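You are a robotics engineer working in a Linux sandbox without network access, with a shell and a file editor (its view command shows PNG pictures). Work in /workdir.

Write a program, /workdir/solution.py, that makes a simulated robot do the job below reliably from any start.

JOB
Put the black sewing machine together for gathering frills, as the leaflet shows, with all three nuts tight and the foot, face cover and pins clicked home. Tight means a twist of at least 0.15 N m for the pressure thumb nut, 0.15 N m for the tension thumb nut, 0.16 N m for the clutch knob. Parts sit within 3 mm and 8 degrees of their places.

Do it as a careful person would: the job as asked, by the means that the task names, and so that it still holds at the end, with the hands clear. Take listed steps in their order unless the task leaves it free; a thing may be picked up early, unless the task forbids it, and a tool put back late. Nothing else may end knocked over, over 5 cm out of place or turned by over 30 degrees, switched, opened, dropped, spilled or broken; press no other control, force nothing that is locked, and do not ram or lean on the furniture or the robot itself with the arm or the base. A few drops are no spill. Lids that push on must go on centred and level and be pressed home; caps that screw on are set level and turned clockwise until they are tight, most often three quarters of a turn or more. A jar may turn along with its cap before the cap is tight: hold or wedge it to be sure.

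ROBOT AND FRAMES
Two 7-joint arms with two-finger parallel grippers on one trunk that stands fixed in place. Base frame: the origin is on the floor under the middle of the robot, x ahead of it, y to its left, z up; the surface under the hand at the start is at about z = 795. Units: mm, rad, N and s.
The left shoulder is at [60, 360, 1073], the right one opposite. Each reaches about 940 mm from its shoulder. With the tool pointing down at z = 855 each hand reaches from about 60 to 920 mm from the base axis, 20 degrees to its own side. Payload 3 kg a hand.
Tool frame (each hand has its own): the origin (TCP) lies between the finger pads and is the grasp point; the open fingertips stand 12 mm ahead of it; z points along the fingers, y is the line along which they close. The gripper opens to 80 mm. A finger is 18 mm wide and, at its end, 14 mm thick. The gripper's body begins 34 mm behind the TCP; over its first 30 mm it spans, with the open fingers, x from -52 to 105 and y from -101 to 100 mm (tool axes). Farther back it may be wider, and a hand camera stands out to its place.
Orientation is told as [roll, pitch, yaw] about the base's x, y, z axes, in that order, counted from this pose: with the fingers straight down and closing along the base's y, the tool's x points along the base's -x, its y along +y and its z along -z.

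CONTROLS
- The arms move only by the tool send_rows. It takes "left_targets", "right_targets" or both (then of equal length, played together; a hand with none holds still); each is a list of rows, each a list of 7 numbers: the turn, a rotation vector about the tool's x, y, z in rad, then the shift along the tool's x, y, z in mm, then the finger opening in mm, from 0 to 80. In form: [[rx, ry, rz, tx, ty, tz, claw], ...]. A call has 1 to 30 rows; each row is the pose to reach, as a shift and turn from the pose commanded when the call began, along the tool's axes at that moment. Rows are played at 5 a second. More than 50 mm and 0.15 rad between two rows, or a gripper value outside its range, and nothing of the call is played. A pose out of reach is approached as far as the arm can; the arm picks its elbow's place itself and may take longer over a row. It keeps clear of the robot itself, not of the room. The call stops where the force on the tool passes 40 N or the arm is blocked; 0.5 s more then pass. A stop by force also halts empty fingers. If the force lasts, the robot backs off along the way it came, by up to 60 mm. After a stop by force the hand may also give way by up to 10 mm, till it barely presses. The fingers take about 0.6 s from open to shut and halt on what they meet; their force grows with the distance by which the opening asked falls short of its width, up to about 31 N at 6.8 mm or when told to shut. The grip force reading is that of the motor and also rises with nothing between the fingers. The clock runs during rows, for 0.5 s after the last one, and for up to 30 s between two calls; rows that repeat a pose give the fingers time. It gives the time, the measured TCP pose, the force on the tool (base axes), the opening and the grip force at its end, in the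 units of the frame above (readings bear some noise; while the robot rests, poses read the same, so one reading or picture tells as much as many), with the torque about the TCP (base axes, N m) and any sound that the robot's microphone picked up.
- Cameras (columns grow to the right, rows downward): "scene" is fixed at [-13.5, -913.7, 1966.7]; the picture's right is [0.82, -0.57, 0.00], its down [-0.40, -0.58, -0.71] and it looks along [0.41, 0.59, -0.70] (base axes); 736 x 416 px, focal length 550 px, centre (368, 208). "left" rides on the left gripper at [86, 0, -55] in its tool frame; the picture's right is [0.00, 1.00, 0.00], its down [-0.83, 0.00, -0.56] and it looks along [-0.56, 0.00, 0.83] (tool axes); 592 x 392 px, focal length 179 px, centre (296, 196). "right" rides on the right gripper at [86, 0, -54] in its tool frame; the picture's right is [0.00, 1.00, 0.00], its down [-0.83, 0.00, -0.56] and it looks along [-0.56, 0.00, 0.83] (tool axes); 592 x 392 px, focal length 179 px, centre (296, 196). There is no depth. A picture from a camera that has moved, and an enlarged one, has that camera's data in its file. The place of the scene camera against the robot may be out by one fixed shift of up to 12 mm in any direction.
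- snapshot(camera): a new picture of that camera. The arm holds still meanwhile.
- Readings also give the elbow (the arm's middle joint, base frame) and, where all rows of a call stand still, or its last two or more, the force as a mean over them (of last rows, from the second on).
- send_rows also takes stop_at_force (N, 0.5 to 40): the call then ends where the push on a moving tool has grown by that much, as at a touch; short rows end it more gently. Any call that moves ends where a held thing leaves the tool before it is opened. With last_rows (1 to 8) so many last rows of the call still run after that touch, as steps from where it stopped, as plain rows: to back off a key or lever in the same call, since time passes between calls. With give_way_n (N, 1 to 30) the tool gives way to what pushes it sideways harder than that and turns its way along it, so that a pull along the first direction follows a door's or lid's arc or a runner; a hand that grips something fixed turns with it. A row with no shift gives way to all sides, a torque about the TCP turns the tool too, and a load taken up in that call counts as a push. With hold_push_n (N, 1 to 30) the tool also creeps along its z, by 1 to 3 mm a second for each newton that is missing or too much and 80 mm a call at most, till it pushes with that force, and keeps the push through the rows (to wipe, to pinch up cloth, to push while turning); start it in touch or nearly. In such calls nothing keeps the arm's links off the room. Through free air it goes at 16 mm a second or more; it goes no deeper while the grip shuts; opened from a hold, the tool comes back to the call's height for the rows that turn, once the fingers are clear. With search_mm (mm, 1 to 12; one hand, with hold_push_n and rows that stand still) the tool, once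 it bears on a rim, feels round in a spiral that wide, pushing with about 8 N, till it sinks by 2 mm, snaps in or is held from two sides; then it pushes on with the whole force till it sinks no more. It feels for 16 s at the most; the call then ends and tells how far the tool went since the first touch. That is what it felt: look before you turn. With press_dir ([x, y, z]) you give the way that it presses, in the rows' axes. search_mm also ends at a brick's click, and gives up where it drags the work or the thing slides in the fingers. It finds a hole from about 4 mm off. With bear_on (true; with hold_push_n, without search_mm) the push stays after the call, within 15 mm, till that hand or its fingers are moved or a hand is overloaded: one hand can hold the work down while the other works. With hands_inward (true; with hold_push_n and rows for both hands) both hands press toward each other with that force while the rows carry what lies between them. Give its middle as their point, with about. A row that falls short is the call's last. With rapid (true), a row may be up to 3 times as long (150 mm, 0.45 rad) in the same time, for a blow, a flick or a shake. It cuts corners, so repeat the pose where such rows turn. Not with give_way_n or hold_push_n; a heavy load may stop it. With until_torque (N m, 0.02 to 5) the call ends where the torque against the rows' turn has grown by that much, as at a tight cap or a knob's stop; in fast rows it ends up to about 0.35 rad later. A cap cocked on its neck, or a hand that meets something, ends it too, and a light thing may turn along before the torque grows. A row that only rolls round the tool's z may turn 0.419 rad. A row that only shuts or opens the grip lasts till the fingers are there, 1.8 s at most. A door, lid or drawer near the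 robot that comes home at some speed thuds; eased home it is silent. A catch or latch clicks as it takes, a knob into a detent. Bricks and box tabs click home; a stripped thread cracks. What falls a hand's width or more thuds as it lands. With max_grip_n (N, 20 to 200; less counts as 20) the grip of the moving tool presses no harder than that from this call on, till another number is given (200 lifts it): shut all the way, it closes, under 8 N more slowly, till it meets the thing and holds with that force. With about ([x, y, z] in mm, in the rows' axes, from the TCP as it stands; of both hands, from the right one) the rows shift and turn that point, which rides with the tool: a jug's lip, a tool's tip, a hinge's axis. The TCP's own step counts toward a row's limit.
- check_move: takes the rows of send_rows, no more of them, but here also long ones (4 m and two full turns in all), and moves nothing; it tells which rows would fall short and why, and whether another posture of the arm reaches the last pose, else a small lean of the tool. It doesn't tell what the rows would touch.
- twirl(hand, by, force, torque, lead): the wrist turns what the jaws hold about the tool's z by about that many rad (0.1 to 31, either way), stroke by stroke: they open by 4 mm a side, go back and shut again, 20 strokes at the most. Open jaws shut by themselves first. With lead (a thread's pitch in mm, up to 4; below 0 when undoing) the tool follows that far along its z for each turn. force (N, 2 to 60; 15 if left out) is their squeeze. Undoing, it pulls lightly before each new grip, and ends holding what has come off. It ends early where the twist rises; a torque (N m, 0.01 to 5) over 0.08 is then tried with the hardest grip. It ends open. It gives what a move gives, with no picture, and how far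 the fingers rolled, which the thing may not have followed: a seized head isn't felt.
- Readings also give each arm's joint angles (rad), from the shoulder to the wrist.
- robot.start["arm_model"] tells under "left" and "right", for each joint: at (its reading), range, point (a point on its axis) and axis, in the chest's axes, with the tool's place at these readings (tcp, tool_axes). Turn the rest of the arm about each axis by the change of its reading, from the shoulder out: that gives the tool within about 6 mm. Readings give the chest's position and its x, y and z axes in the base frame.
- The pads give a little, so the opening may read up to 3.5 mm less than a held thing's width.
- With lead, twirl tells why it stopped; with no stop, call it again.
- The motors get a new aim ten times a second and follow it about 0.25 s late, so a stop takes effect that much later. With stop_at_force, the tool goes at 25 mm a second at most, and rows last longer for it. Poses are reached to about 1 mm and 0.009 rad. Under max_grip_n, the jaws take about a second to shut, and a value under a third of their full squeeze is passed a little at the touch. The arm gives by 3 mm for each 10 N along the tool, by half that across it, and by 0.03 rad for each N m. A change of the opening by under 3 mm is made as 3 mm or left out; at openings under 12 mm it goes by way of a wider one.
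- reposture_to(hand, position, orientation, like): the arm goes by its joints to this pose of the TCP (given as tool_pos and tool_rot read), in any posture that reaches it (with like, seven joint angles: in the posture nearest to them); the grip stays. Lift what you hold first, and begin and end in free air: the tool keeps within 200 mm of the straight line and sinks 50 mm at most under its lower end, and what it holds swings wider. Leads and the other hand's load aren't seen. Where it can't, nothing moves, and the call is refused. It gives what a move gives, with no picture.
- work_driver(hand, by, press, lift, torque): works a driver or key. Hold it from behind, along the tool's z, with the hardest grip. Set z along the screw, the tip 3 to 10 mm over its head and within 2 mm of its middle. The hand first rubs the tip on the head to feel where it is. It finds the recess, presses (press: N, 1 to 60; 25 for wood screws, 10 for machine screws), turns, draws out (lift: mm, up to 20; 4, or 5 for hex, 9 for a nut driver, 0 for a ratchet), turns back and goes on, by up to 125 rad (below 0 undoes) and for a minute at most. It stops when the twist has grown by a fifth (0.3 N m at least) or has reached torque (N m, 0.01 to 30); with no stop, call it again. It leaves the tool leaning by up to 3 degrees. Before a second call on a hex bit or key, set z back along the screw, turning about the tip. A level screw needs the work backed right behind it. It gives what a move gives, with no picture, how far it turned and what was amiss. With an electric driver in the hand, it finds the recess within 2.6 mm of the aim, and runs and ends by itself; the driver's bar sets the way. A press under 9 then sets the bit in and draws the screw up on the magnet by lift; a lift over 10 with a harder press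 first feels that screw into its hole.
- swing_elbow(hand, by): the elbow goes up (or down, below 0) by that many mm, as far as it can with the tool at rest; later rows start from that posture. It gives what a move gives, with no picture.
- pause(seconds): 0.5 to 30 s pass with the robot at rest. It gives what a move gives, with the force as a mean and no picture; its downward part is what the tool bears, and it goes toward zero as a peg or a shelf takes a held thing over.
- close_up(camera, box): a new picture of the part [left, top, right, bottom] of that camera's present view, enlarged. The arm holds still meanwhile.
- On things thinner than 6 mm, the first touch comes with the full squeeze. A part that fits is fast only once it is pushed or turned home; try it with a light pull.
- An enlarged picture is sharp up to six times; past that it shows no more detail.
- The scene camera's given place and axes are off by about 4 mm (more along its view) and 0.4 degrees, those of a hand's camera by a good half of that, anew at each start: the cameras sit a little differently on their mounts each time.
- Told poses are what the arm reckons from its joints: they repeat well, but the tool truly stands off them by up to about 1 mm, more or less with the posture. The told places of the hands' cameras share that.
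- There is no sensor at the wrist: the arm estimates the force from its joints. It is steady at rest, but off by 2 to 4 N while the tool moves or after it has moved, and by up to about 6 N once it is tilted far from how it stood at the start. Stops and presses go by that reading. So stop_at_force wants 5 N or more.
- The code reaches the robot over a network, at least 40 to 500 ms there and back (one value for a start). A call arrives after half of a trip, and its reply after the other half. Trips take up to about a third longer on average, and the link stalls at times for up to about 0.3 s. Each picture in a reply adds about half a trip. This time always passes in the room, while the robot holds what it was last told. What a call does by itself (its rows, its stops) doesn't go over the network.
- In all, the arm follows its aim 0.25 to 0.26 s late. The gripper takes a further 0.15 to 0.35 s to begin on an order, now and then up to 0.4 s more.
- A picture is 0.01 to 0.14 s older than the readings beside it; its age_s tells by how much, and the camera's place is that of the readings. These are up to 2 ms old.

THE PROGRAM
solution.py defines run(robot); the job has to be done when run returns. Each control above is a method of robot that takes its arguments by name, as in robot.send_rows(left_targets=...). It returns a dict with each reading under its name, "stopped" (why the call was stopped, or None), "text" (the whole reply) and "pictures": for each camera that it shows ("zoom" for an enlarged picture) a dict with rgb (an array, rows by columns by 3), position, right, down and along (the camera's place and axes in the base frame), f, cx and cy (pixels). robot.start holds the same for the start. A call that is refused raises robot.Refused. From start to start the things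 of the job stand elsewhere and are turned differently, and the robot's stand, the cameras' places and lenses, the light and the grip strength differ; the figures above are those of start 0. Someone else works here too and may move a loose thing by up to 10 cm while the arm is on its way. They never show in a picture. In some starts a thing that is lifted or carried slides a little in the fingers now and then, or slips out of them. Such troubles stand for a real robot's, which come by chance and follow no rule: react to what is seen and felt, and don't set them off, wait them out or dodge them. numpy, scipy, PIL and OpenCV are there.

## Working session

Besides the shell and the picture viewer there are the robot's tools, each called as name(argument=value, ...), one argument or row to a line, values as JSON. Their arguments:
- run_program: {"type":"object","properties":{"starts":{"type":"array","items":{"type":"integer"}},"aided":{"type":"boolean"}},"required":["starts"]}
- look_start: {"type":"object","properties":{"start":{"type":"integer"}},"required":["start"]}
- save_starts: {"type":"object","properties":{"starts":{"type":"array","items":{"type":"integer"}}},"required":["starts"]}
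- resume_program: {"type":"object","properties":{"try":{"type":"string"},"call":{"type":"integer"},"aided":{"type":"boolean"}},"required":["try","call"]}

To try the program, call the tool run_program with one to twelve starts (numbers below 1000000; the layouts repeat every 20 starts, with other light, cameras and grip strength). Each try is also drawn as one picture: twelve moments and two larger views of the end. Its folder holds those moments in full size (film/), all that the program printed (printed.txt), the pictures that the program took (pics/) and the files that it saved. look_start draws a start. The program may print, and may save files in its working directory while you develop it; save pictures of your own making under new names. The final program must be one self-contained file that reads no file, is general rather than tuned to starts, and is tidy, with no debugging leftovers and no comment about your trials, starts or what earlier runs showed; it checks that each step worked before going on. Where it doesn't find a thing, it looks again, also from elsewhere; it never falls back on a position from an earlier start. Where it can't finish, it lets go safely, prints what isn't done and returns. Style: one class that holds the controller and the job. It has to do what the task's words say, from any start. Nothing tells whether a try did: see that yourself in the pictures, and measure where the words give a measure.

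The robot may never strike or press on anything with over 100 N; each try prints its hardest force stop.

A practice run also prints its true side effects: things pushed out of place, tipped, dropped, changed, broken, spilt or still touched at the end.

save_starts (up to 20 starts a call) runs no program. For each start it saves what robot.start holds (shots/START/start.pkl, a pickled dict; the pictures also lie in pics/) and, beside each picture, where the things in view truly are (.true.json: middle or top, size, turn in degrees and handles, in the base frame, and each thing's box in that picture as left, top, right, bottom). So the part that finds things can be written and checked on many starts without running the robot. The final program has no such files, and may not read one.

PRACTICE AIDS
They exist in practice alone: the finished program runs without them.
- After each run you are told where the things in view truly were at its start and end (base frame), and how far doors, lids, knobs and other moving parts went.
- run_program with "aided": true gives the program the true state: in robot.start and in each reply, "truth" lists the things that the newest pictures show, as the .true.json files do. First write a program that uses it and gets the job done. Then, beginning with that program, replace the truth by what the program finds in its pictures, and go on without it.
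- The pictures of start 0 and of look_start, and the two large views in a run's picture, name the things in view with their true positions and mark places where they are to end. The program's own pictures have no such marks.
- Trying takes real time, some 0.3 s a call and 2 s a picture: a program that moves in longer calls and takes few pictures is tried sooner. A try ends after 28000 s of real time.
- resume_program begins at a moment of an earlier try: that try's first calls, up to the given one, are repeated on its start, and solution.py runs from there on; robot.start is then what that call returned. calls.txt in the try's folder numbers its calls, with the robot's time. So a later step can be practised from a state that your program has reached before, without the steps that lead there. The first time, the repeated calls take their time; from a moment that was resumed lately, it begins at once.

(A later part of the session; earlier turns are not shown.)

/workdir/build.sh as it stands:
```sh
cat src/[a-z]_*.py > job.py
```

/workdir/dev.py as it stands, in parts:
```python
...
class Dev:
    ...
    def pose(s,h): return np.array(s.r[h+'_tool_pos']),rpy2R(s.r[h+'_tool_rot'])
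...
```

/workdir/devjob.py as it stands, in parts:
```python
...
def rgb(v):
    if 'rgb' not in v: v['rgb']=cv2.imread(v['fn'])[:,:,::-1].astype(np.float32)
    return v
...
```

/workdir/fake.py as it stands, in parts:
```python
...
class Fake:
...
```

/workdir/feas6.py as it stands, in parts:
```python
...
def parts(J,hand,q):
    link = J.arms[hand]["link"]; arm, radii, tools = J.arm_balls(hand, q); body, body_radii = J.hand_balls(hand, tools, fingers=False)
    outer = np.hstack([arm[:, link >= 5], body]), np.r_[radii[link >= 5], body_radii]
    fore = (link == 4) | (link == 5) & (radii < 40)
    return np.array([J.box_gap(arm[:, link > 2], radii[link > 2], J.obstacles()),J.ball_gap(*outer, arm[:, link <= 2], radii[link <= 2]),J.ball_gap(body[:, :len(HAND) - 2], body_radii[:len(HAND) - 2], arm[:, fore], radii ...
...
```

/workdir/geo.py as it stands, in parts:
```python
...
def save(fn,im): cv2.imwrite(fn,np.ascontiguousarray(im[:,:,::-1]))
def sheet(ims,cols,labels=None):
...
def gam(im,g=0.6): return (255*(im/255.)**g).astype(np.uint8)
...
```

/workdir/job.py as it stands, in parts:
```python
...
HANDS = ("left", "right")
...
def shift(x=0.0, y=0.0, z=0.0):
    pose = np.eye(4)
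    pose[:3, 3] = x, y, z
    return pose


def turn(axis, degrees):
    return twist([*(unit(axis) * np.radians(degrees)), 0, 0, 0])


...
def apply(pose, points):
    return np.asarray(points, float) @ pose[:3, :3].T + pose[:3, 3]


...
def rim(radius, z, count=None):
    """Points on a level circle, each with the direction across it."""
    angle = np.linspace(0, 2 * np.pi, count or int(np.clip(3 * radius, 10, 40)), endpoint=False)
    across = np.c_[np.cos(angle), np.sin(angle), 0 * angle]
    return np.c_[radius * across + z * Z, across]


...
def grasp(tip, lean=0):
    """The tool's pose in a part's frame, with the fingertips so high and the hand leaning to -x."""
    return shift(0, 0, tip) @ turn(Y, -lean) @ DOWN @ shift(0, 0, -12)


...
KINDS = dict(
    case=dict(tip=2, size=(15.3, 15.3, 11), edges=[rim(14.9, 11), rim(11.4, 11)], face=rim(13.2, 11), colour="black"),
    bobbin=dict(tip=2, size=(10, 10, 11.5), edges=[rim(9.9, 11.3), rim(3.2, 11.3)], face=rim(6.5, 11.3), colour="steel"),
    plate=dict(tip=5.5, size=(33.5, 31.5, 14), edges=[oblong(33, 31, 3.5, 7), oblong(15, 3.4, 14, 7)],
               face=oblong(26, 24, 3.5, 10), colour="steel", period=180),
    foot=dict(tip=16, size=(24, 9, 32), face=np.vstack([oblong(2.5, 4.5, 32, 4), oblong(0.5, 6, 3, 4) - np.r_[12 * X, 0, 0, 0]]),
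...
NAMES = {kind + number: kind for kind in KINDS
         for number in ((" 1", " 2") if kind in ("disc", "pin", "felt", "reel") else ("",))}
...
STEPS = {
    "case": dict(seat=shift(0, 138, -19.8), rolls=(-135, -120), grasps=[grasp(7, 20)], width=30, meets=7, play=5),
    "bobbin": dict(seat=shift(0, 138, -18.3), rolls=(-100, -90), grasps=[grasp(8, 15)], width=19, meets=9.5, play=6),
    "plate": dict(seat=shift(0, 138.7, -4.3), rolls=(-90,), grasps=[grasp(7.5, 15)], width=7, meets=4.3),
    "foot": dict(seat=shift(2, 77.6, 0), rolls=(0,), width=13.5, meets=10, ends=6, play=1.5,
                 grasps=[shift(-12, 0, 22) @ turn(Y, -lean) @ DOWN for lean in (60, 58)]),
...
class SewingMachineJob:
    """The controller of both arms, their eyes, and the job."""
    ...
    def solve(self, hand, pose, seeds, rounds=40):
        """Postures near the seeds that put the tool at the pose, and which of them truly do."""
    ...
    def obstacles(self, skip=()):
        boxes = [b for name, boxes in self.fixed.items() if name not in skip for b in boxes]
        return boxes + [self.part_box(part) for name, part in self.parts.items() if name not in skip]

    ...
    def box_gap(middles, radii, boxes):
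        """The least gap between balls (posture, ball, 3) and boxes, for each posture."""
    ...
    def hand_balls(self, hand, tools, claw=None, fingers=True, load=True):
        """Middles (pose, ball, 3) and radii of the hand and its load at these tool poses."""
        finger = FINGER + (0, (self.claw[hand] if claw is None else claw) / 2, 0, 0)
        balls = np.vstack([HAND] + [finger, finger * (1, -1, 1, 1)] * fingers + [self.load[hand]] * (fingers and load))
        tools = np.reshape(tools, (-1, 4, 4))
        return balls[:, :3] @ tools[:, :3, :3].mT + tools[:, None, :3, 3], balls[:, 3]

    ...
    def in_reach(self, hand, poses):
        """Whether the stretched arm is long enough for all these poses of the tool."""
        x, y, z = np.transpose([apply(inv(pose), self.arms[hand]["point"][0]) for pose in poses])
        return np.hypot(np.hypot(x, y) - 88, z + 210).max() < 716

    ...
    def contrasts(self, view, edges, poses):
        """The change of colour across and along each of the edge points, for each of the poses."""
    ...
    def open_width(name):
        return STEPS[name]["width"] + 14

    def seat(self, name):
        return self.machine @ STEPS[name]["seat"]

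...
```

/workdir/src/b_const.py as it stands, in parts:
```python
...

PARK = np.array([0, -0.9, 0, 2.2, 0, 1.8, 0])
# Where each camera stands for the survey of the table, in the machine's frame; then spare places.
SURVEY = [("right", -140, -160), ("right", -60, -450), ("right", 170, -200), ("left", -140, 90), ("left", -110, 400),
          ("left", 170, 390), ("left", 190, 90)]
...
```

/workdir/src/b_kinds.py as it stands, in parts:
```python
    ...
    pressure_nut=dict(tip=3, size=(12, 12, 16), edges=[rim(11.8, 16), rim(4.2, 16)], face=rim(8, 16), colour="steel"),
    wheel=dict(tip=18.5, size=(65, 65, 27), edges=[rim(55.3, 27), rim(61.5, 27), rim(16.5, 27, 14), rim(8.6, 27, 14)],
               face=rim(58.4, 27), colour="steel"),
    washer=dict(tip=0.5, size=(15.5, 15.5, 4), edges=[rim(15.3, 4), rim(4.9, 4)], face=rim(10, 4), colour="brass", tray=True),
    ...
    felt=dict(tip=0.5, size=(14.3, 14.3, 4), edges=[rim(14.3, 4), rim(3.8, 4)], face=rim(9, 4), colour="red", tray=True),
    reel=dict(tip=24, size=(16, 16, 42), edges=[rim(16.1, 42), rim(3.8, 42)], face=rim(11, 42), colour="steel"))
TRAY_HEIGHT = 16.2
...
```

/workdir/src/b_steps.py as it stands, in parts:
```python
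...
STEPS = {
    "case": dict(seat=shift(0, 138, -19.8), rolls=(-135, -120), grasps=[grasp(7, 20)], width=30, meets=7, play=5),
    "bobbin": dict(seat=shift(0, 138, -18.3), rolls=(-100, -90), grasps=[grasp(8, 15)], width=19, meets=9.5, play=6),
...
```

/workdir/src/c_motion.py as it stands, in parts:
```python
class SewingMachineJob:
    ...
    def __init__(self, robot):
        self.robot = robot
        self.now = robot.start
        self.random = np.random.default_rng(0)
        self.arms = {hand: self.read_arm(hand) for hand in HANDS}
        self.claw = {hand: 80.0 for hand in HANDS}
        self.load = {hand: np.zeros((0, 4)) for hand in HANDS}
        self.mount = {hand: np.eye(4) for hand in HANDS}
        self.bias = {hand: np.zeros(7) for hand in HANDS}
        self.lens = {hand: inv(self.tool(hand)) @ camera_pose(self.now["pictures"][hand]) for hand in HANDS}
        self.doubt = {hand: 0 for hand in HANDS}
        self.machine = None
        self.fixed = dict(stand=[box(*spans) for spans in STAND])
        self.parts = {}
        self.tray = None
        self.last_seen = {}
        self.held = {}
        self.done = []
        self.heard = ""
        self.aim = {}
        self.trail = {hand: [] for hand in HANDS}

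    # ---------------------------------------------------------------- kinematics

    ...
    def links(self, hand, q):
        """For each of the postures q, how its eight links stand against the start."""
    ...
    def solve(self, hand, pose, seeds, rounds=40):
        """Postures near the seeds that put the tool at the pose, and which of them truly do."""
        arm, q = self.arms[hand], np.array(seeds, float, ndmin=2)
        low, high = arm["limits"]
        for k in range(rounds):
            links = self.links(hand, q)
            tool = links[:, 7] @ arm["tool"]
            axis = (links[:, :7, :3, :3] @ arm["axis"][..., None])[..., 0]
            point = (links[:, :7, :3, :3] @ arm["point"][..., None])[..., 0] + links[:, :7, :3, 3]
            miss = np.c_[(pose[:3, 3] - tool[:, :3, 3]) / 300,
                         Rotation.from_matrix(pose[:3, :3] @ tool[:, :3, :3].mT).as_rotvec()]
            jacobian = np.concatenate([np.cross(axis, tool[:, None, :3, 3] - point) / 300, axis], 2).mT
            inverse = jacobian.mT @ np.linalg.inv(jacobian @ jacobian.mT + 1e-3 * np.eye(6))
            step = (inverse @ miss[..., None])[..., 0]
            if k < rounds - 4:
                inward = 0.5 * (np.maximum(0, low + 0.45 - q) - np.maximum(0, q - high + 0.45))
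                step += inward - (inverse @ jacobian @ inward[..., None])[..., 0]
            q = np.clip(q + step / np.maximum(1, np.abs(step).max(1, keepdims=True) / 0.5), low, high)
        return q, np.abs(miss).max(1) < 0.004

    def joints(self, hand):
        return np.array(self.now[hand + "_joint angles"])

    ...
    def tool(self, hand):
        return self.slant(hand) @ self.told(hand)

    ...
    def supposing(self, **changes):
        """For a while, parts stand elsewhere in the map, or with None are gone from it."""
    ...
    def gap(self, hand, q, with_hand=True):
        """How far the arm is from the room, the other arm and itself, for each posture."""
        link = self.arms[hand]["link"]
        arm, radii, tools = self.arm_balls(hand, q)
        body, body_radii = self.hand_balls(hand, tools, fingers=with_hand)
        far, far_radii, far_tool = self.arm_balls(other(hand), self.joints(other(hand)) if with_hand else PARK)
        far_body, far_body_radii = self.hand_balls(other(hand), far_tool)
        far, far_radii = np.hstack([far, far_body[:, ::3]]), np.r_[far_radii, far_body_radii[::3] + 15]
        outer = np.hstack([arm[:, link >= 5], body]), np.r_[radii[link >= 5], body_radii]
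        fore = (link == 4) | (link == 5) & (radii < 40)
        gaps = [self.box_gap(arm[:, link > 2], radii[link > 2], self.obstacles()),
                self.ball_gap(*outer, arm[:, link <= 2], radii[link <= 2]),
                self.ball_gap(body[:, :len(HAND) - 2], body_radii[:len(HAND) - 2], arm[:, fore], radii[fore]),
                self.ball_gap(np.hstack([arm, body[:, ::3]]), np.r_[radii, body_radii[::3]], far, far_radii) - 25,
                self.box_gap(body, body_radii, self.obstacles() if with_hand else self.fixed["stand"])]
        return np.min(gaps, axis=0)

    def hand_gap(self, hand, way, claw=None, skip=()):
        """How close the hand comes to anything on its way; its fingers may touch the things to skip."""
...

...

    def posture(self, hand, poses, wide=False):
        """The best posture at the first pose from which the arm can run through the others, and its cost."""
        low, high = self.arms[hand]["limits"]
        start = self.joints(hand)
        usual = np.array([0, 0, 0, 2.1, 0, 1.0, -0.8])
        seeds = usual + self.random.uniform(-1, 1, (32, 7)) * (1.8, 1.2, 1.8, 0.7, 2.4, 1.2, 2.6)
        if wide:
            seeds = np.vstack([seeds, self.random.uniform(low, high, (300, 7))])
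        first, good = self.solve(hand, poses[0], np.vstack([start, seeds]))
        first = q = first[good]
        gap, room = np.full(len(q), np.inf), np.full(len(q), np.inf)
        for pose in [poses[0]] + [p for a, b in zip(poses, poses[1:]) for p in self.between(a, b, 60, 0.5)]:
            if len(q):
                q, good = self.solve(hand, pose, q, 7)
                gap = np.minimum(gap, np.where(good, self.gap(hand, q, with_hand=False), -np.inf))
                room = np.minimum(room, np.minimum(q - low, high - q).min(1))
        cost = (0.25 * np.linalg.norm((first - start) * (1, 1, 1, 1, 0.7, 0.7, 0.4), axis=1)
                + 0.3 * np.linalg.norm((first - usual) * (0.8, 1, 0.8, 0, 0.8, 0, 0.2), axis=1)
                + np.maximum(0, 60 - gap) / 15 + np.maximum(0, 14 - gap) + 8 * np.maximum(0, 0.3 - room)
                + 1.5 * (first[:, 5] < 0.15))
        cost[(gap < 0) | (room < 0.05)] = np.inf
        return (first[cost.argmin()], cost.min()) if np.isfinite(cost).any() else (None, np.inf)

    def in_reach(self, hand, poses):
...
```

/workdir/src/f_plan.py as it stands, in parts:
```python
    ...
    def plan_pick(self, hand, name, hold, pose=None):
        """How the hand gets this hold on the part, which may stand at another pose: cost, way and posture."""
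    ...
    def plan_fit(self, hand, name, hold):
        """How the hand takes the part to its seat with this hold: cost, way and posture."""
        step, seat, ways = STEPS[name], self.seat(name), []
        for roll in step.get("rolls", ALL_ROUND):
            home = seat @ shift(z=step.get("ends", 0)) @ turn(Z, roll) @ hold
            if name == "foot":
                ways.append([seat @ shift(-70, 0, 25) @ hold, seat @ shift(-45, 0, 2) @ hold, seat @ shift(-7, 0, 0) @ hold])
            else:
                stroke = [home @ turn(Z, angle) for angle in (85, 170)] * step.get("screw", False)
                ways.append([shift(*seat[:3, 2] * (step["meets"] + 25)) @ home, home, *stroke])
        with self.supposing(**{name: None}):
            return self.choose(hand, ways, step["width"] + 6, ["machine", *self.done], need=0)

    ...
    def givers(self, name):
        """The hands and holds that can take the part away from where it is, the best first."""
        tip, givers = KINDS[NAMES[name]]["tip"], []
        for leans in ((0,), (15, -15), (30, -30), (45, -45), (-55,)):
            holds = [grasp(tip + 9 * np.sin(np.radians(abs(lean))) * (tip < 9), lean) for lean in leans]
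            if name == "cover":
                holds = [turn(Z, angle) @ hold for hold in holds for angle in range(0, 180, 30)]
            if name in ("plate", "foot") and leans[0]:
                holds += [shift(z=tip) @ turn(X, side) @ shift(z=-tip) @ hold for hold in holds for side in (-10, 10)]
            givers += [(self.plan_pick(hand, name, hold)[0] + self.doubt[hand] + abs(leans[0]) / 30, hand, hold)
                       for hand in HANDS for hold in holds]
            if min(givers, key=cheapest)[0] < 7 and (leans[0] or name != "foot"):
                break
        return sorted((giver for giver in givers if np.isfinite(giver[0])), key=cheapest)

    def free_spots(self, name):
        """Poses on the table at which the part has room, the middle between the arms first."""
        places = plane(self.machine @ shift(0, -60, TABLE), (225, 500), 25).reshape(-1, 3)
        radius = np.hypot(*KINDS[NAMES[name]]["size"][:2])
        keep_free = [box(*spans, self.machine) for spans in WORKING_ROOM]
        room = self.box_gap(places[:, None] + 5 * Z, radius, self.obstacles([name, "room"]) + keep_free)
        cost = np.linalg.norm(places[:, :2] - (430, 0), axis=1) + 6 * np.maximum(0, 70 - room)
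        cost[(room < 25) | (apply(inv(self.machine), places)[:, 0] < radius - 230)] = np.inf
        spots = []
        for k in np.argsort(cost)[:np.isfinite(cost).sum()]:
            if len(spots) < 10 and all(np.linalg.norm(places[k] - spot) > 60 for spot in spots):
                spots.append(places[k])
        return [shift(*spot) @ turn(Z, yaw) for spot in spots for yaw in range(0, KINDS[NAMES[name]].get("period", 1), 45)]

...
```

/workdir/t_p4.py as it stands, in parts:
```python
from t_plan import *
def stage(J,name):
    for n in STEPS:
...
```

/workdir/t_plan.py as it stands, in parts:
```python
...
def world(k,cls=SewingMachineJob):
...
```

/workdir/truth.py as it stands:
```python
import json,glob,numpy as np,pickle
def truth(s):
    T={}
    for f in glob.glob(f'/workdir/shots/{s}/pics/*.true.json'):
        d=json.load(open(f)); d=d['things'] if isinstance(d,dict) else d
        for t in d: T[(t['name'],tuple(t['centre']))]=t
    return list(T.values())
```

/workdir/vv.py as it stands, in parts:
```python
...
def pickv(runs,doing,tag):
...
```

View /workdir/v/a.png

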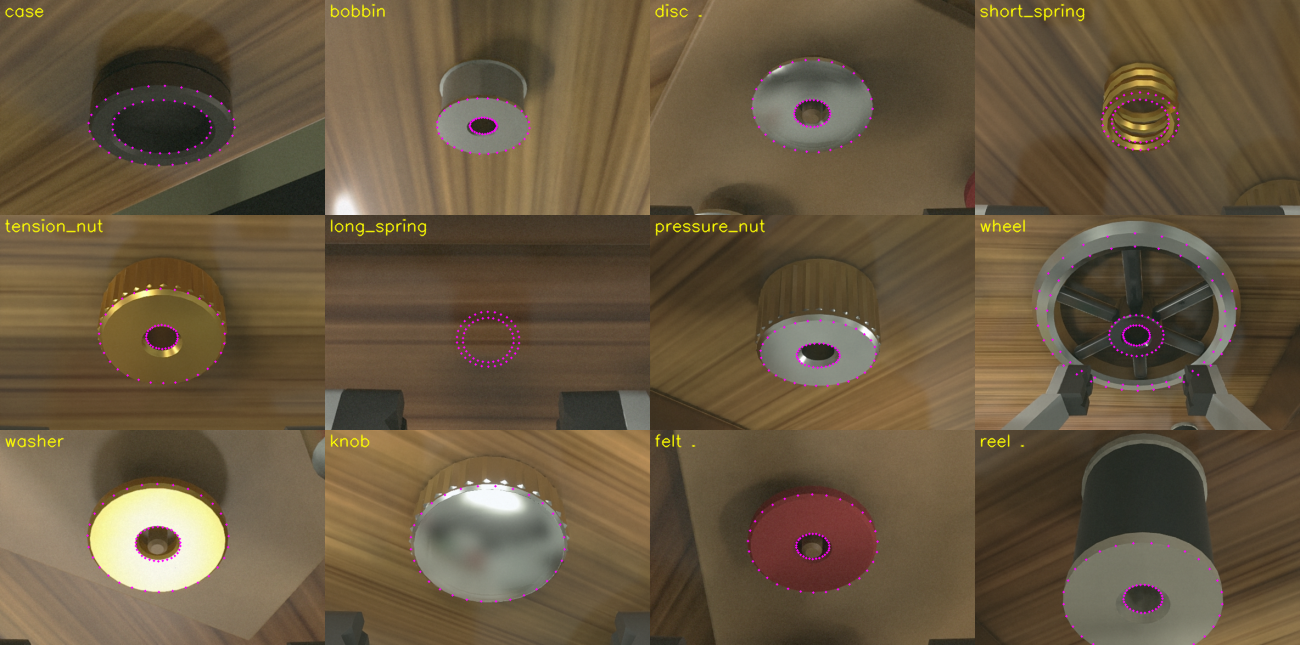

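```bash
cd /workdir; python3 - <<'E'
s=open('src/b_kinds.py').read()
s=s.replace("edges=[rim(55.3, 27), rim(61.5, 27), rim(16.5, 27, 14), rim(8.6, 27, 14)],\n               face=rim(58.4, 27)","edges=[rim(55.6, 23.4), rim(61.6, 23.4), rim(17, 27, 14), rim(8.5, 26.3, 14)],\n               face=rim(58.6, 23.4)")
s=s.replace("rim(16.1, 42), rim(3.8, 42)","rim(16, 42), rim(3.9, 41)")
open('src/b_kinds.py','w').write(s)
E
sh build.sh; cat > v9.py <<'E'
from vv import *
V=pickv(sys.argv[1],'.*',sys.argv[2]); V=[v for v in V if v['doing'] not in('disc 1','pin 2','felt 2')][:20]
w=260
save('v/a.png',sheet([gam(cv2.resize(rgb(v)['rgb'],(w,w*392//592),interpolation=cv2.INTER_AREA),0.8) for v in V],5,[f"{v['doing']}" for v in V]))
E
python3 v9.py '019*140' '^fit'; cp v/a.png v/b.png; python3 v9.py '019*140' 'check_hold fit'; python3 -c "
import cv2,numpy as np
cv2.imwrite('v/a.png',np.vstack([cv2.imread('v/a.png'),cv2.imread('v/b.png')]))"
```

```text
(no output)
```

View /workdir/v/a.png

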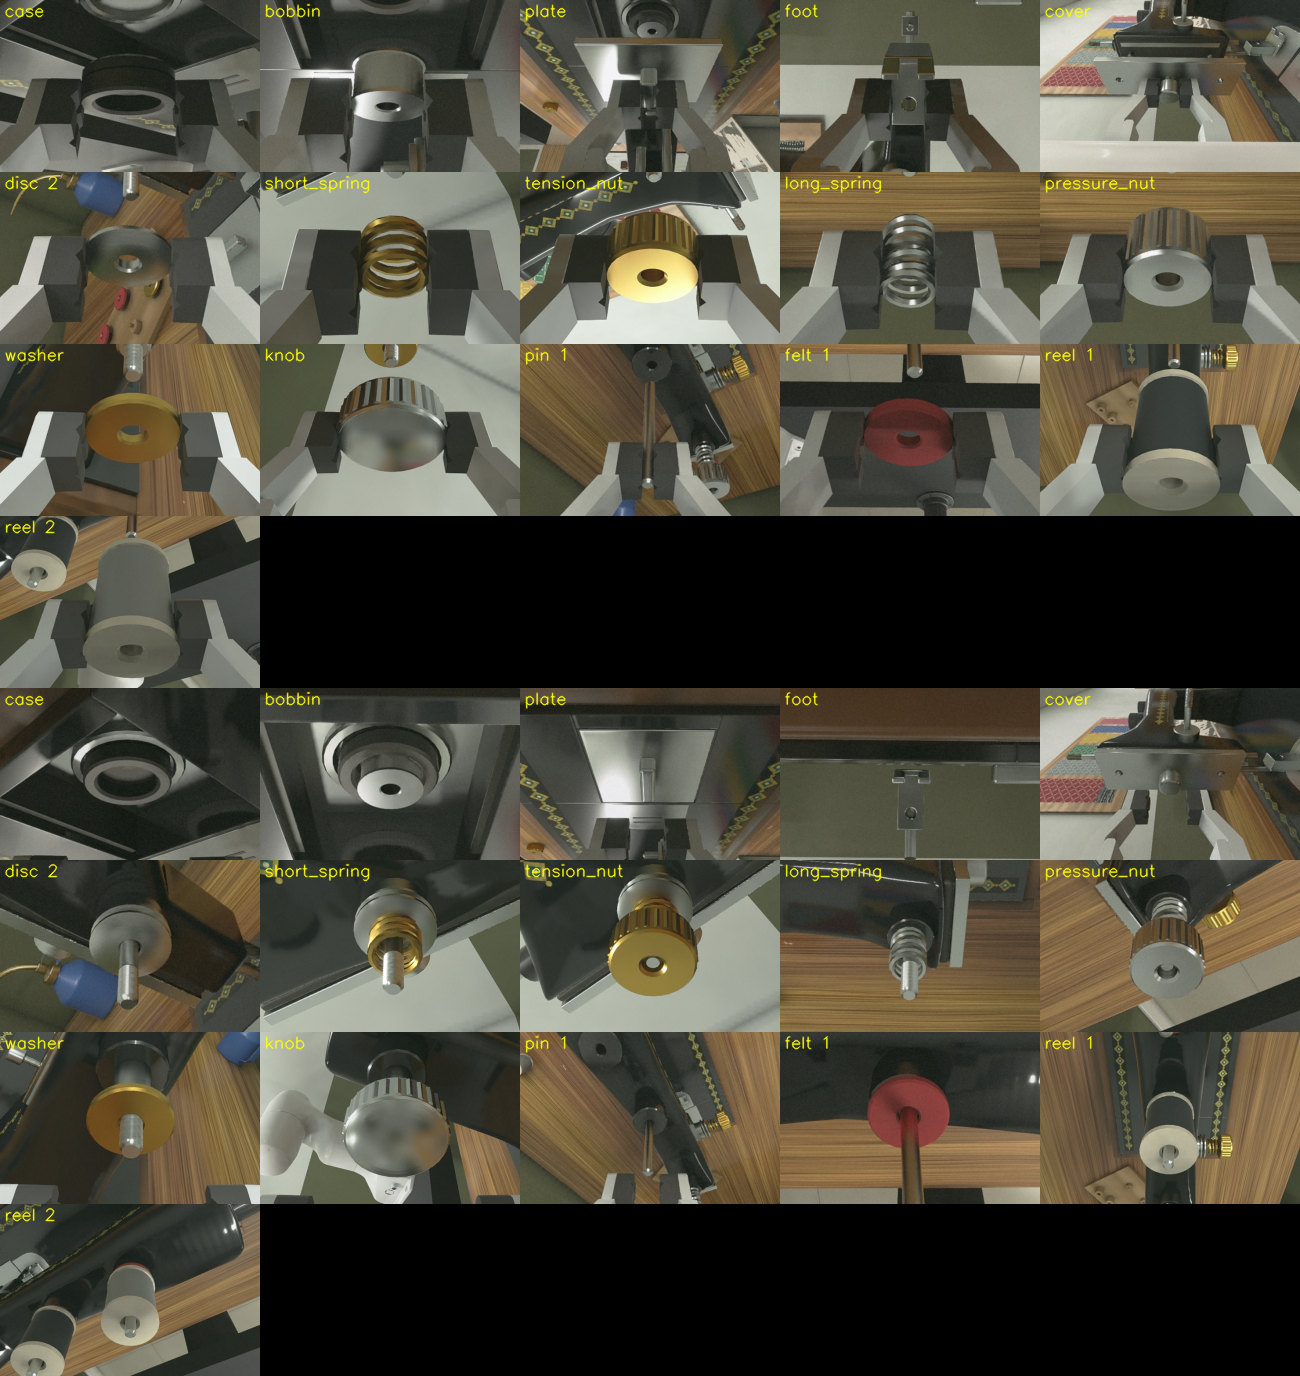

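```bash
cd /workdir; cat > t_seat.py <<'E'
from vv import *
from fake import Fake
from collections import defaultdict
J=SewingMachineJob(Fake(0)); R=defaultdict(list)
for v in pickv(sys.argv[1],'.*','^(fit|on_seat)'):
    n=v['doing']; kind=NAMES[n]; S=v['machine']@STEPS[n]['seat']; rgb(v)
    if kind in('foot',): continue
    S=S@turn(Z,STEPS[n].get('rolls',[0])[0]); edges=np.vstack(KINDS[kind]['edges'])
    ds=np.arange(-3,STEPS[n]['meets']+1,0.5); g=np.array([shift(x,y) for x in np.arange(-3,4)*0.5 for y in np.arange(-3,4)*0.5]); o=[]
    for d in ds:
        a,b=J.contrasts(v,edges,S@shift(z=d)@g); s=((a-b)/(a+b+1.2)).mean(1); o.append((s.max()-0.02*np.linalg.norm(g[s.argmax()][:2,3]),*g[s.argmax()][:2,3]))
    o=np.array(o); k=o[:,0].argmax(); far=o[np.abs(ds-ds[k])>4,0]
    R[n].append(f"{v['run']}:{ds[k]:.1f}({o[k,1]:.1f},{o[k,2]:.1f}) {o[k,0]:.2f}/{far.max() if len(far) else 0:.2f}")
for n in R: print(n.ljust(13),'  '.join(R[n]))
E
python3 t_seat.py '019*'
```

```text
case          140:-2.0(0.0,-0.5) 0.85/0.06  156:2.5(0.0,-1.5) 0.38/0.05
bobbin        140:0.0(0.0,1.0) 0.82/0.08  145:-3.0(-1.5,-0.5) 0.29/0.11  148:-3.0(-1.0,0.0) 0.62/0.07
plate         140:1.0(0.0,-0.5) 0.82/0.00  148:1.5(0.0,0.0) 0.80/0.16
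cover         140:-1.0(0.0,0.5) 0.44/-0.00  148:-0.5(0.0,0.5) 0.50/0.09  156:0.0(0.0,1.0) 0.52/0.28
disc 1        140:2.0(0.5,0.0) 0.60/0.28  148:1.5(-1.0,0.5) 0.70/0.34  156:2.0(-0.5,-1.5) 0.64/0.28
disc 2        140:3.0(0.0,-1.5) 0.60/0.26  148:3.5(1.0,-1.5) 0.54/0.25  156:3.0(0.5,-1.5) 0.59/0.29
short_spring  140:-2.5(-1.0,1.0) 0.40/0.20  148:0.5(1.0,-0.5) 0.34/0.24  156:2.0(1.0,-1.0) 0.47/0.32
tension_nut   140:3.5(-1.5,0.0) 0.77/0.31  148:2.5(0.5,0.0) 0.76/0.19  156:2.5(0.0,-1.0) 0.72/0.14
long_spring   140:0.0(0.0,0.0) 0.41/0.25  148:-0.5(0.0,0.0) 0.45/0.25  156:0.5(-0.5,0.5) 0.34/0.15
pressure_nut  140:4.0(1.0,0.5) 0.40/0.28  156:3.5(0.0,0.5) 0.51/0.28
washer        140:4.0(0.0,0.5) 0.62/0.29  148:-1.5(-1.5,0.5) 0.62/0.12  156:0.5(-1.5,-0.5) 0.66/0.10
knob          140:5.5(-1.5,-1.5) 0.44/0.18  148:2.5(0.0,-0.5) 0.67/0.33  156:6.5(-1.0,-1.5) 0.57/0.20
pin 1         140:6.0(-0.5,0.5) 0.40/0.19  148:6.0(1.0,-0.5) 0.44/0.20  156:6.5(1.0,-1.0) 0.49/0.20
pin 2         140:13.5(0.0,-1.0) 0.60/0.49  148:10.5(1.0,-1.5) 0.47/0.32  156:8.5(-1.0,1.5) 0.65/0.49
felt 1        140:-1.0(1.0,0.0) 0.64/0.09  156:1.0(-0.5,-0.5) 0.73/0.18
felt 2        140:0.0(0.5,-0.5) 0.68/0.31  148:-0.5(0.0,0.0) 0.67/0.20  156:1.5(-1.0,1.0) 0.66/0.39
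reel 1        140:-0.5(1.5,0.0) 0.69/0.16  148:-1.5(0.5,-1.5) 0.59/0.15  156:0.5(0.0,0.0) 0.76/0.14
reel 2        140:0.5(1.0,0.5) 0.54/0.09  148:4.0(-1.5,-1.5) 0.63/0.43  156:0.5(0.0,0.0) 0.75/0.21
```

```bash
cd /workdir; cat > t_p6.py <<'E'
from t_plan import *
def broad(J,n):
    P=J.parts[n]['pose']; K=KINDS[NAMES[n]]; rg=np.random.default_rng(0); tip=max(K['tip'],K['size'][2]-7)
    for side in (0,10,20,30,40):
        a=np.array([(y,ly,lx) for y in range(0,360,6) for ly in range(-72,50,6) for lx in {side,-side}])
        T=np.array([P@turn(Z,y)@shift(z=tip)@turn(X,lx)@grasp(0,ly) for y,ly,lx in a])
        g=np.minimum(J.box_gap(*J.hand_balls('left',T,J.open_width(n),load=False),J.obstacles([n,'room','tray'])),J.box_gap(*J.hand_balls('left',T,fingers=False),J.obstacles()))
        out=[]
        for h in HANDS:
            ok=[i for i in np.where(g>0)[0] if J.in_reach(h,[T[i]])]; lo,hi=J.arms[h]['limits']
            for i in rg.permutation(ok)[:70]:
                seeds=np.array([0,0.8,0,1.0,0,1.5,-0.8])+rg.uniform(-1,1,(24,7))*(1,0.8,2.5,0.5,2.8,1.2,2.6)
                q,good=J.solve(h,T[i],seeds); q=q[good]
                if len(q):
                    gg=J.gap(h,q,False); gg[np.minimum(q-lo,hi-q).min(1)<0.04]=-99; out.append((round(min(gg.max(),g[i]*2)),round(gg.max()),h[0],round(g[i]),a[i].tolist(),q[gg.argmax()].round(1).tolist()))
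        out.sort(key=lambda o:-o[0]); print('   ',side,len(out),sum(o[0]>3 for o in out),*(out[0][1:] if out else ()),flush=True)
for a in sys.argv[1:]:
    k,n=a.split(':'); J=world(int(k)); print(k,n,apply(inv(J.machine),J.parts[n]['pose'][:3,3])); broad(J,n)
E
export OMP_NUM_THREADS=1; (python3 t_p6.py 3:bobbin 4:pressure_nut 18:long_spring > o1.txt 2>&1 &); python3 t_p6.py 19:pressure_nut '19:reel 1' > o2.txt 2>&1; sleep 25; cat o1.txt o2.txt
```

```text
3 bobbin [150.   87.  -60.3]
    0 0 0
    10 12 0 -14 l 1 [42, -12, 10] [-0.0, 1.5, 1.0, 0.8, -0.9, 1.1, -3.4]
    20 20 3 26 l 4 [36, -24, 20] [-0.1, 1.6, 1.0, 0.9, -0.7, 0.9, -3.6]
    30 0 0
    40 0 0
4 pressure_nut [151.62 116.9  -60.3 ]
    0 33 0 -12 l 3 [30, -6, 0] [0.2, 1.4, 0.4, 0.7, -0.4, 1.2, 1.0]
    10 69 17 14 l 12 [198, 12, 10] [-0.0, 1.5, 0.9, 0.6, -0.7, 1.3, -2.4]
    20 60 43 30 l 14 [114, -18, 20] [0.4, 1.4, -0.3, 0.7, 0.8, 1.3, 2.0]
    30 13 8 55 l 4 [162, 0, 30] [-0.2, 1.5, 0.9, 0.8, -0.5, 1.1, -3.2]
    40 0 0
18 long_spring [188.   45.  -60.3]
    0 40 0 -26 r 2 [138, -30, 0] [0.4, 1.3, 0.1, 1.0, -0.2, 0.3, -3.0]
    10 106 0 3 l 1 [228, 36, -10] [0.1, 1.4, 0.4, 0.8, 0.3, 0.7, -1.1]
    20 117 6 21 l 9 [54, -42, 20] [0.2, 1.4, 0.1, 0.8, 0.9, 0.8, 1.9]
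    30 72 3 7 l 2 [342, -24, -30] [0.2, 1.4, 0.3, 0.7, 0.5, 0.9, 0.7]
    40 0 0
19 pressure_nut [ 166.  -239.   -60.3]
    0 70 5 14 r 13 [312, -24, 0] [-0.5, 1.3, 0.9, 1.4, -1.6, 0.7, -2.2]
    10 70 25 28 r 13 [306, -24, -10] [-0.5, 1.3, 0.9, 1.4, -1.4, 0.6, -2.1]
    20 70 36 41 r 16 [120, 24, 20] [-0.5, 1.3, 0.9, 1.5, -1.4, 0.4, 1.1]
    30 70 30 31 r 4 [108, 0, 30] [0.7, 1.3, -0.9, 1.3, 1.6, 1.1, -0.3]
    40 0 0
19 reel 1 [198.  -46.  -60.3]
    0 140 0 1 l 14 [312, 36, 0] [0.5, 1.4, -0.5, 0.6, 1.2, 1.1, -1.6]
    10 140 0 1 l 28 [150, -36, 10] [0.6, 1.4, -0.6, 0.8, 1.4, 1.0, 1.8]
    20 140 1 15 l 2 [144, -72, 20] [0.2, 1.4, 0.2, 0.9, 1.5, 0.9, 1.3]
    30 140 0 3 l 7 [156, -54, 30] [0.1, 1.3, 0.3, 0.9, 1.0, 0.8, 1.8]
    40 140 0 3 l 11 [234, 6, 40] [0.6, 1.4, -0.6, 0.8, 1.5, 1.1, -3.1]
```

```bash
cd /workdir; python3 - <<'E'
s=open('src/c_motion.py').read()
s=s.replace('''            miss = np.c_[(pose[:3, 3] - tool[:, :3, 3]) / 300,
                         Rotation.from_matrix(pose[:3, :3] @ tool[:, :3, :3].mT).as_rotvec()]''','''            miss = np.c_[(pose[..., :3, 3] - tool[:, :3, 3]) / 300,
                         Rotation.from_matrix(pose[..., :3, :3] @ tool[:, :3, :3].mT).as_rotvec()]''')
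s=s.replace('''        self.trail = {hand: [] for hand in HANDS}
''','''        self.trail = {hand: [] for hand in HANDS}
        self.found = {hand: [PARK] for hand in HANDS}
''')
old=s[s.index("        low, high = self.arms[hand][\"limits\"]\n        start = self.joints(hand)\n        usual"):s.index("        first = q = first[good]")]
s=s.replace(old,'''        low, high = self.arms[hand]["limits"]
        start, found = self.joints(hand), np.array(self.found[hand])
        tools = self.links(hand, found)[:, 7] @ self.arms[hand]["tool"]
        alike = np.linalg.norm((tools - poses[0]) * (100, 100, 100, 1), axis=(1, 2)).argsort()[:4]
        seeds = [start, found[alike], self.seeds(32)] + [self.random.uniform(low, high, (300, 7))] * wide
        first, good = self.solve(hand, poses[0], np.vstack(seeds))
''')
s=s.replace("(first - usual)","(first - USUAL)")
s=s.replace('''        return (first[cost.argmin()], cost.min()) if np.isfinite(cost).any() else (None, np.inf)
''','''        if not np.isfinite(cost).any():
            return None, np.inf
        self.found[hand] = self.found[hand][-600:] + [first[cost.argmin()]]
        return first[cost.argmin()], cost.min()
''')
s=s.replace('''    def posture(self, hand, poses, wide=False):''','''    def seeds(self, count):
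        return USUAL + self.random.uniform(-1, 1, (count, 7)) * (1.8, 1.2, 1.8, 0.7, 2.4, 1.2, 2.6)

    def posture(self, hand, poses, wide=False):''')
open('src/c_motion.py','w').write(s)
s=open('src/b_const.py').read()
s=s.replace("PARK = np.array([0, -0.9, 0, 2.2, 0, 1.8, 0])\n","PARK = np.array([0, -0.9, 0, 2.2, 0, 1.8, 0])\nUSUAL = np.array([0, 0, 0, 2.1, 0, 1.0, -0.8])\n")
open('src/b_const.py','w').write(s)
s=open('src/b_steps.py').read()
s=s.replace("rolls=(-135, -120)","rolls=(-135,)")
open('src/b_steps.py','w').write(s)
E
sh build.sh; cat > t_p8.py <<'E'
from t_p4 import *
for k in map(int,sys.argv[1:]):
  for n in ('disc 1','short_spring','tension_nut'):
    J=world(k); stage(J,n); st=STEPS[n]; seat=J.seat(n); hold=st['grasps'][0]
    for h in HANDS:
        o=[]
        for roll in range(0,360,30):
            home=seat@shift(z=st.get('ends',0))@turn(Z,roll)@hold
            w=[shift(*seat[:3,2]*(st['meets']+25))@home,home]+[home@turn(Z,a) for a in (85,170)]*st.get('screw',False)
            with J.supposing(**{n:None}):
                g=J.hand_gap(h,w,st['width']+6,['machine',*J.done])
                if g<0: o.append('g'); continue
                if not J.in_reach(h,w): o.append('r'); continue
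                q,c=J.posture(h,w,True); o.append('%.0f'%c)
        print(k,n,h,*o,flush=True)
E
python3 t_p8.py 11 2
```

```text
11 disc 1 left inf inf inf inf inf inf inf inf inf inf inf inf
11 disc 1 right inf inf inf inf inf inf inf inf inf inf inf inf
11 short_spring left inf inf inf inf inf inf inf inf inf inf inf inf
11 short_spring right inf inf inf inf inf inf inf inf inf inf inf inf
11 tension_nut left inf inf inf inf inf inf inf inf inf inf inf inf
11 tension_nut right inf inf inf inf inf inf inf inf inf inf inf inf
2 disc 1 left 6 6 6 6 5 6 6 6 5 6 inf 6
2 disc 1 right inf 3 2 2 2 2 2 2 2 2 3 3
2 short_spring left 6 6 6 6 6 6 6 6 6 inf inf 6
2 short_spring right inf 3 3 3 3 3 3 3 3 3 3 3
2 tension_nut left inf inf inf inf inf inf inf inf inf inf inf inf
2 tension_nut right inf inf inf inf inf inf 5 3 3 3 3 3
```

```bash
cd /workdir; python3 - <<'E'
s=open('src/c_motion.py').read()
s=s.replace('''        far, far_radii = np.hstack([far, far_body[:, ::3]]), np.r_[far_radii, far_body_radii[::3] + 15]''','''        far = np.hstack([far, far_body[:, ::3]])
        far_radii = np.r_[far_radii + 25 * (link > 0), far_body_radii[::3] + 40]''')
s=s.replace("far, far_radii) - 25,","far, far_radii),")
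open('src/c_motion.py','w').write(s)
s=open('src/f_plan.py').read()
s=s.replace('(step["meets"] + 25)) @ home','(step["meets"] + 22 - step.get("ends", 0))) @ home')
s=s.replace('''            if min(givers, key=cheapest)[0] < 7 and (leans[0] or name != "foot"):
                break
''','''            if min(givers, key=cheapest)[0] < 7 and (leans[0] or name != "foot"):
                break
        if min(givers, key=cheapest)[0] > 12:
            givers += [(self.plan_pick(hand, name, hold)[0] + 3, hand, hold)
                       for hand in HANDS for hold in self.awkward_holds(hand, name)]
''')
s=s.replace('''    def free_spots(self, name):''','''    def awkward_holds(self, hand, name):
        """Of many random holds that lean every way, the few that leave hand and arm the most room."""
        model, pose, half = KINDS[NAMES[name]], self.parts[name]["pose"], STEPS[name]["width"] / 2
        holds, slants = [], []
        for yaw, lean, side in self.random.uniform((0, -70, -21), (360, 45, 21), (12000, 3)):
            across, along = np.sin(np.radians(np.abs((side, lean))))
            tip = (half + 13) * across + 7 * along + (0.5 if name not in ("plate", "cover", "wheel") else model["tip"])
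            tip = max(tip, model["size"][2] - 12)
            if tip + half * across < model["size"][2] - 2.5:
                yaw = yaw // 180 * 180 if name in ("plate", "foot") else yaw
                holds.append(turn(Z, yaw) @ shift(z=tip) @ turn(X, side) @ grasp(0, lean))
                slants.append(abs(side))
        tools = pose @ np.array(holds)
        room = np.minimum(self.box_gap(*self.hand_balls(hand, tools, fingers=False), self.obstacles()),
                          self.box_gap(*self.hand_balls(hand, tools, 2 * half + 14), self.obstacles([name, "room", "tray"])))
        tried = np.repeat([k for k in np.flatnonzero(room > 2) if self.in_reach(hand, [tools[k]])][:600], 12).astype(int)
        if not len(tried):
            return []
        q, good = self.solve(hand, tools[tried], self.seeds(len(tried)) + (0, 1, 0, -1, 0, 0, 0), 30)
        low, high = self.arms[hand]["limits"]
        good &= np.minimum(q - low, high - q).min(1) > 0.06
        q, tried = q[good], tried[good]
        if not len(tried):
            return []
        merit = np.minimum(np.minimum(self.gap(hand, q, with_hand=False), 3 * room[tried]), 25) - np.array(slants)[tried] / 2
        best = np.argsort(-merit)[:8]
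        self.found[hand] += list(q[best])
        return [holds[k] for k in dict.fromkeys(tried[best])]

    def free_spots(self, name):''')
open('src/f_plan.py','w').write(s)
E
sh build.sh; export OMP_NUM_THREADS=1; (timeout 560 python3 t_plan.py 3 4 18 14 > o1.txt 2>&1 &) ; timeout 560 python3 t_plan.py 11 19 2 12 > o2.txt 2>&1; sleep 20; cat o1.txt o2.txt
```

```text
3 [639. -80.] [bobbin STUCK] [reel 1 r29 10] (38s) **bobbin: no arm can take it** foot:l15/1>l4+5 pin :l0/1>r1+1 felt:l0/1>r1+3 54
4 [640. -29.] [short_spring l15 3] (21s) pres:l21/6>l1+1 reel:r15/6>r1+0 43
18 [640. -27.] (26s) foot:l15/1>l3+4 shor:r15/4>r1+1 long:l48/6>l1+1 pres:r15/3>l1+1 51
14 [487.  23.] (32s) foot:r17/1>l7+4 shor:r15/1>r1+1 long:r15/5>l1+1 pres:r15/2>l1+0 reel:r26/4>l1+0 80
11 [538. 269.] (3s) foot:r17/1>r3+5 disc:l2+8 disc:l2+7 reel:r29/2>l1+0 20
19 [638.  67.] [reel 1 l66 11] (60s) foot:l15/1>r2+6 pres:r27/5>l1+0 83
2 [539. 169.] (5s) foot:r17/1>r4+5 long:r15/1>l1+1 26
12 [441. -33.] (23s) foot:r0/1>l5+4 shor:r15/6>l4+1 long:r15/3>l4+1 pres:r15/2>l4+0 reel:l42/15>l4+0 80
```

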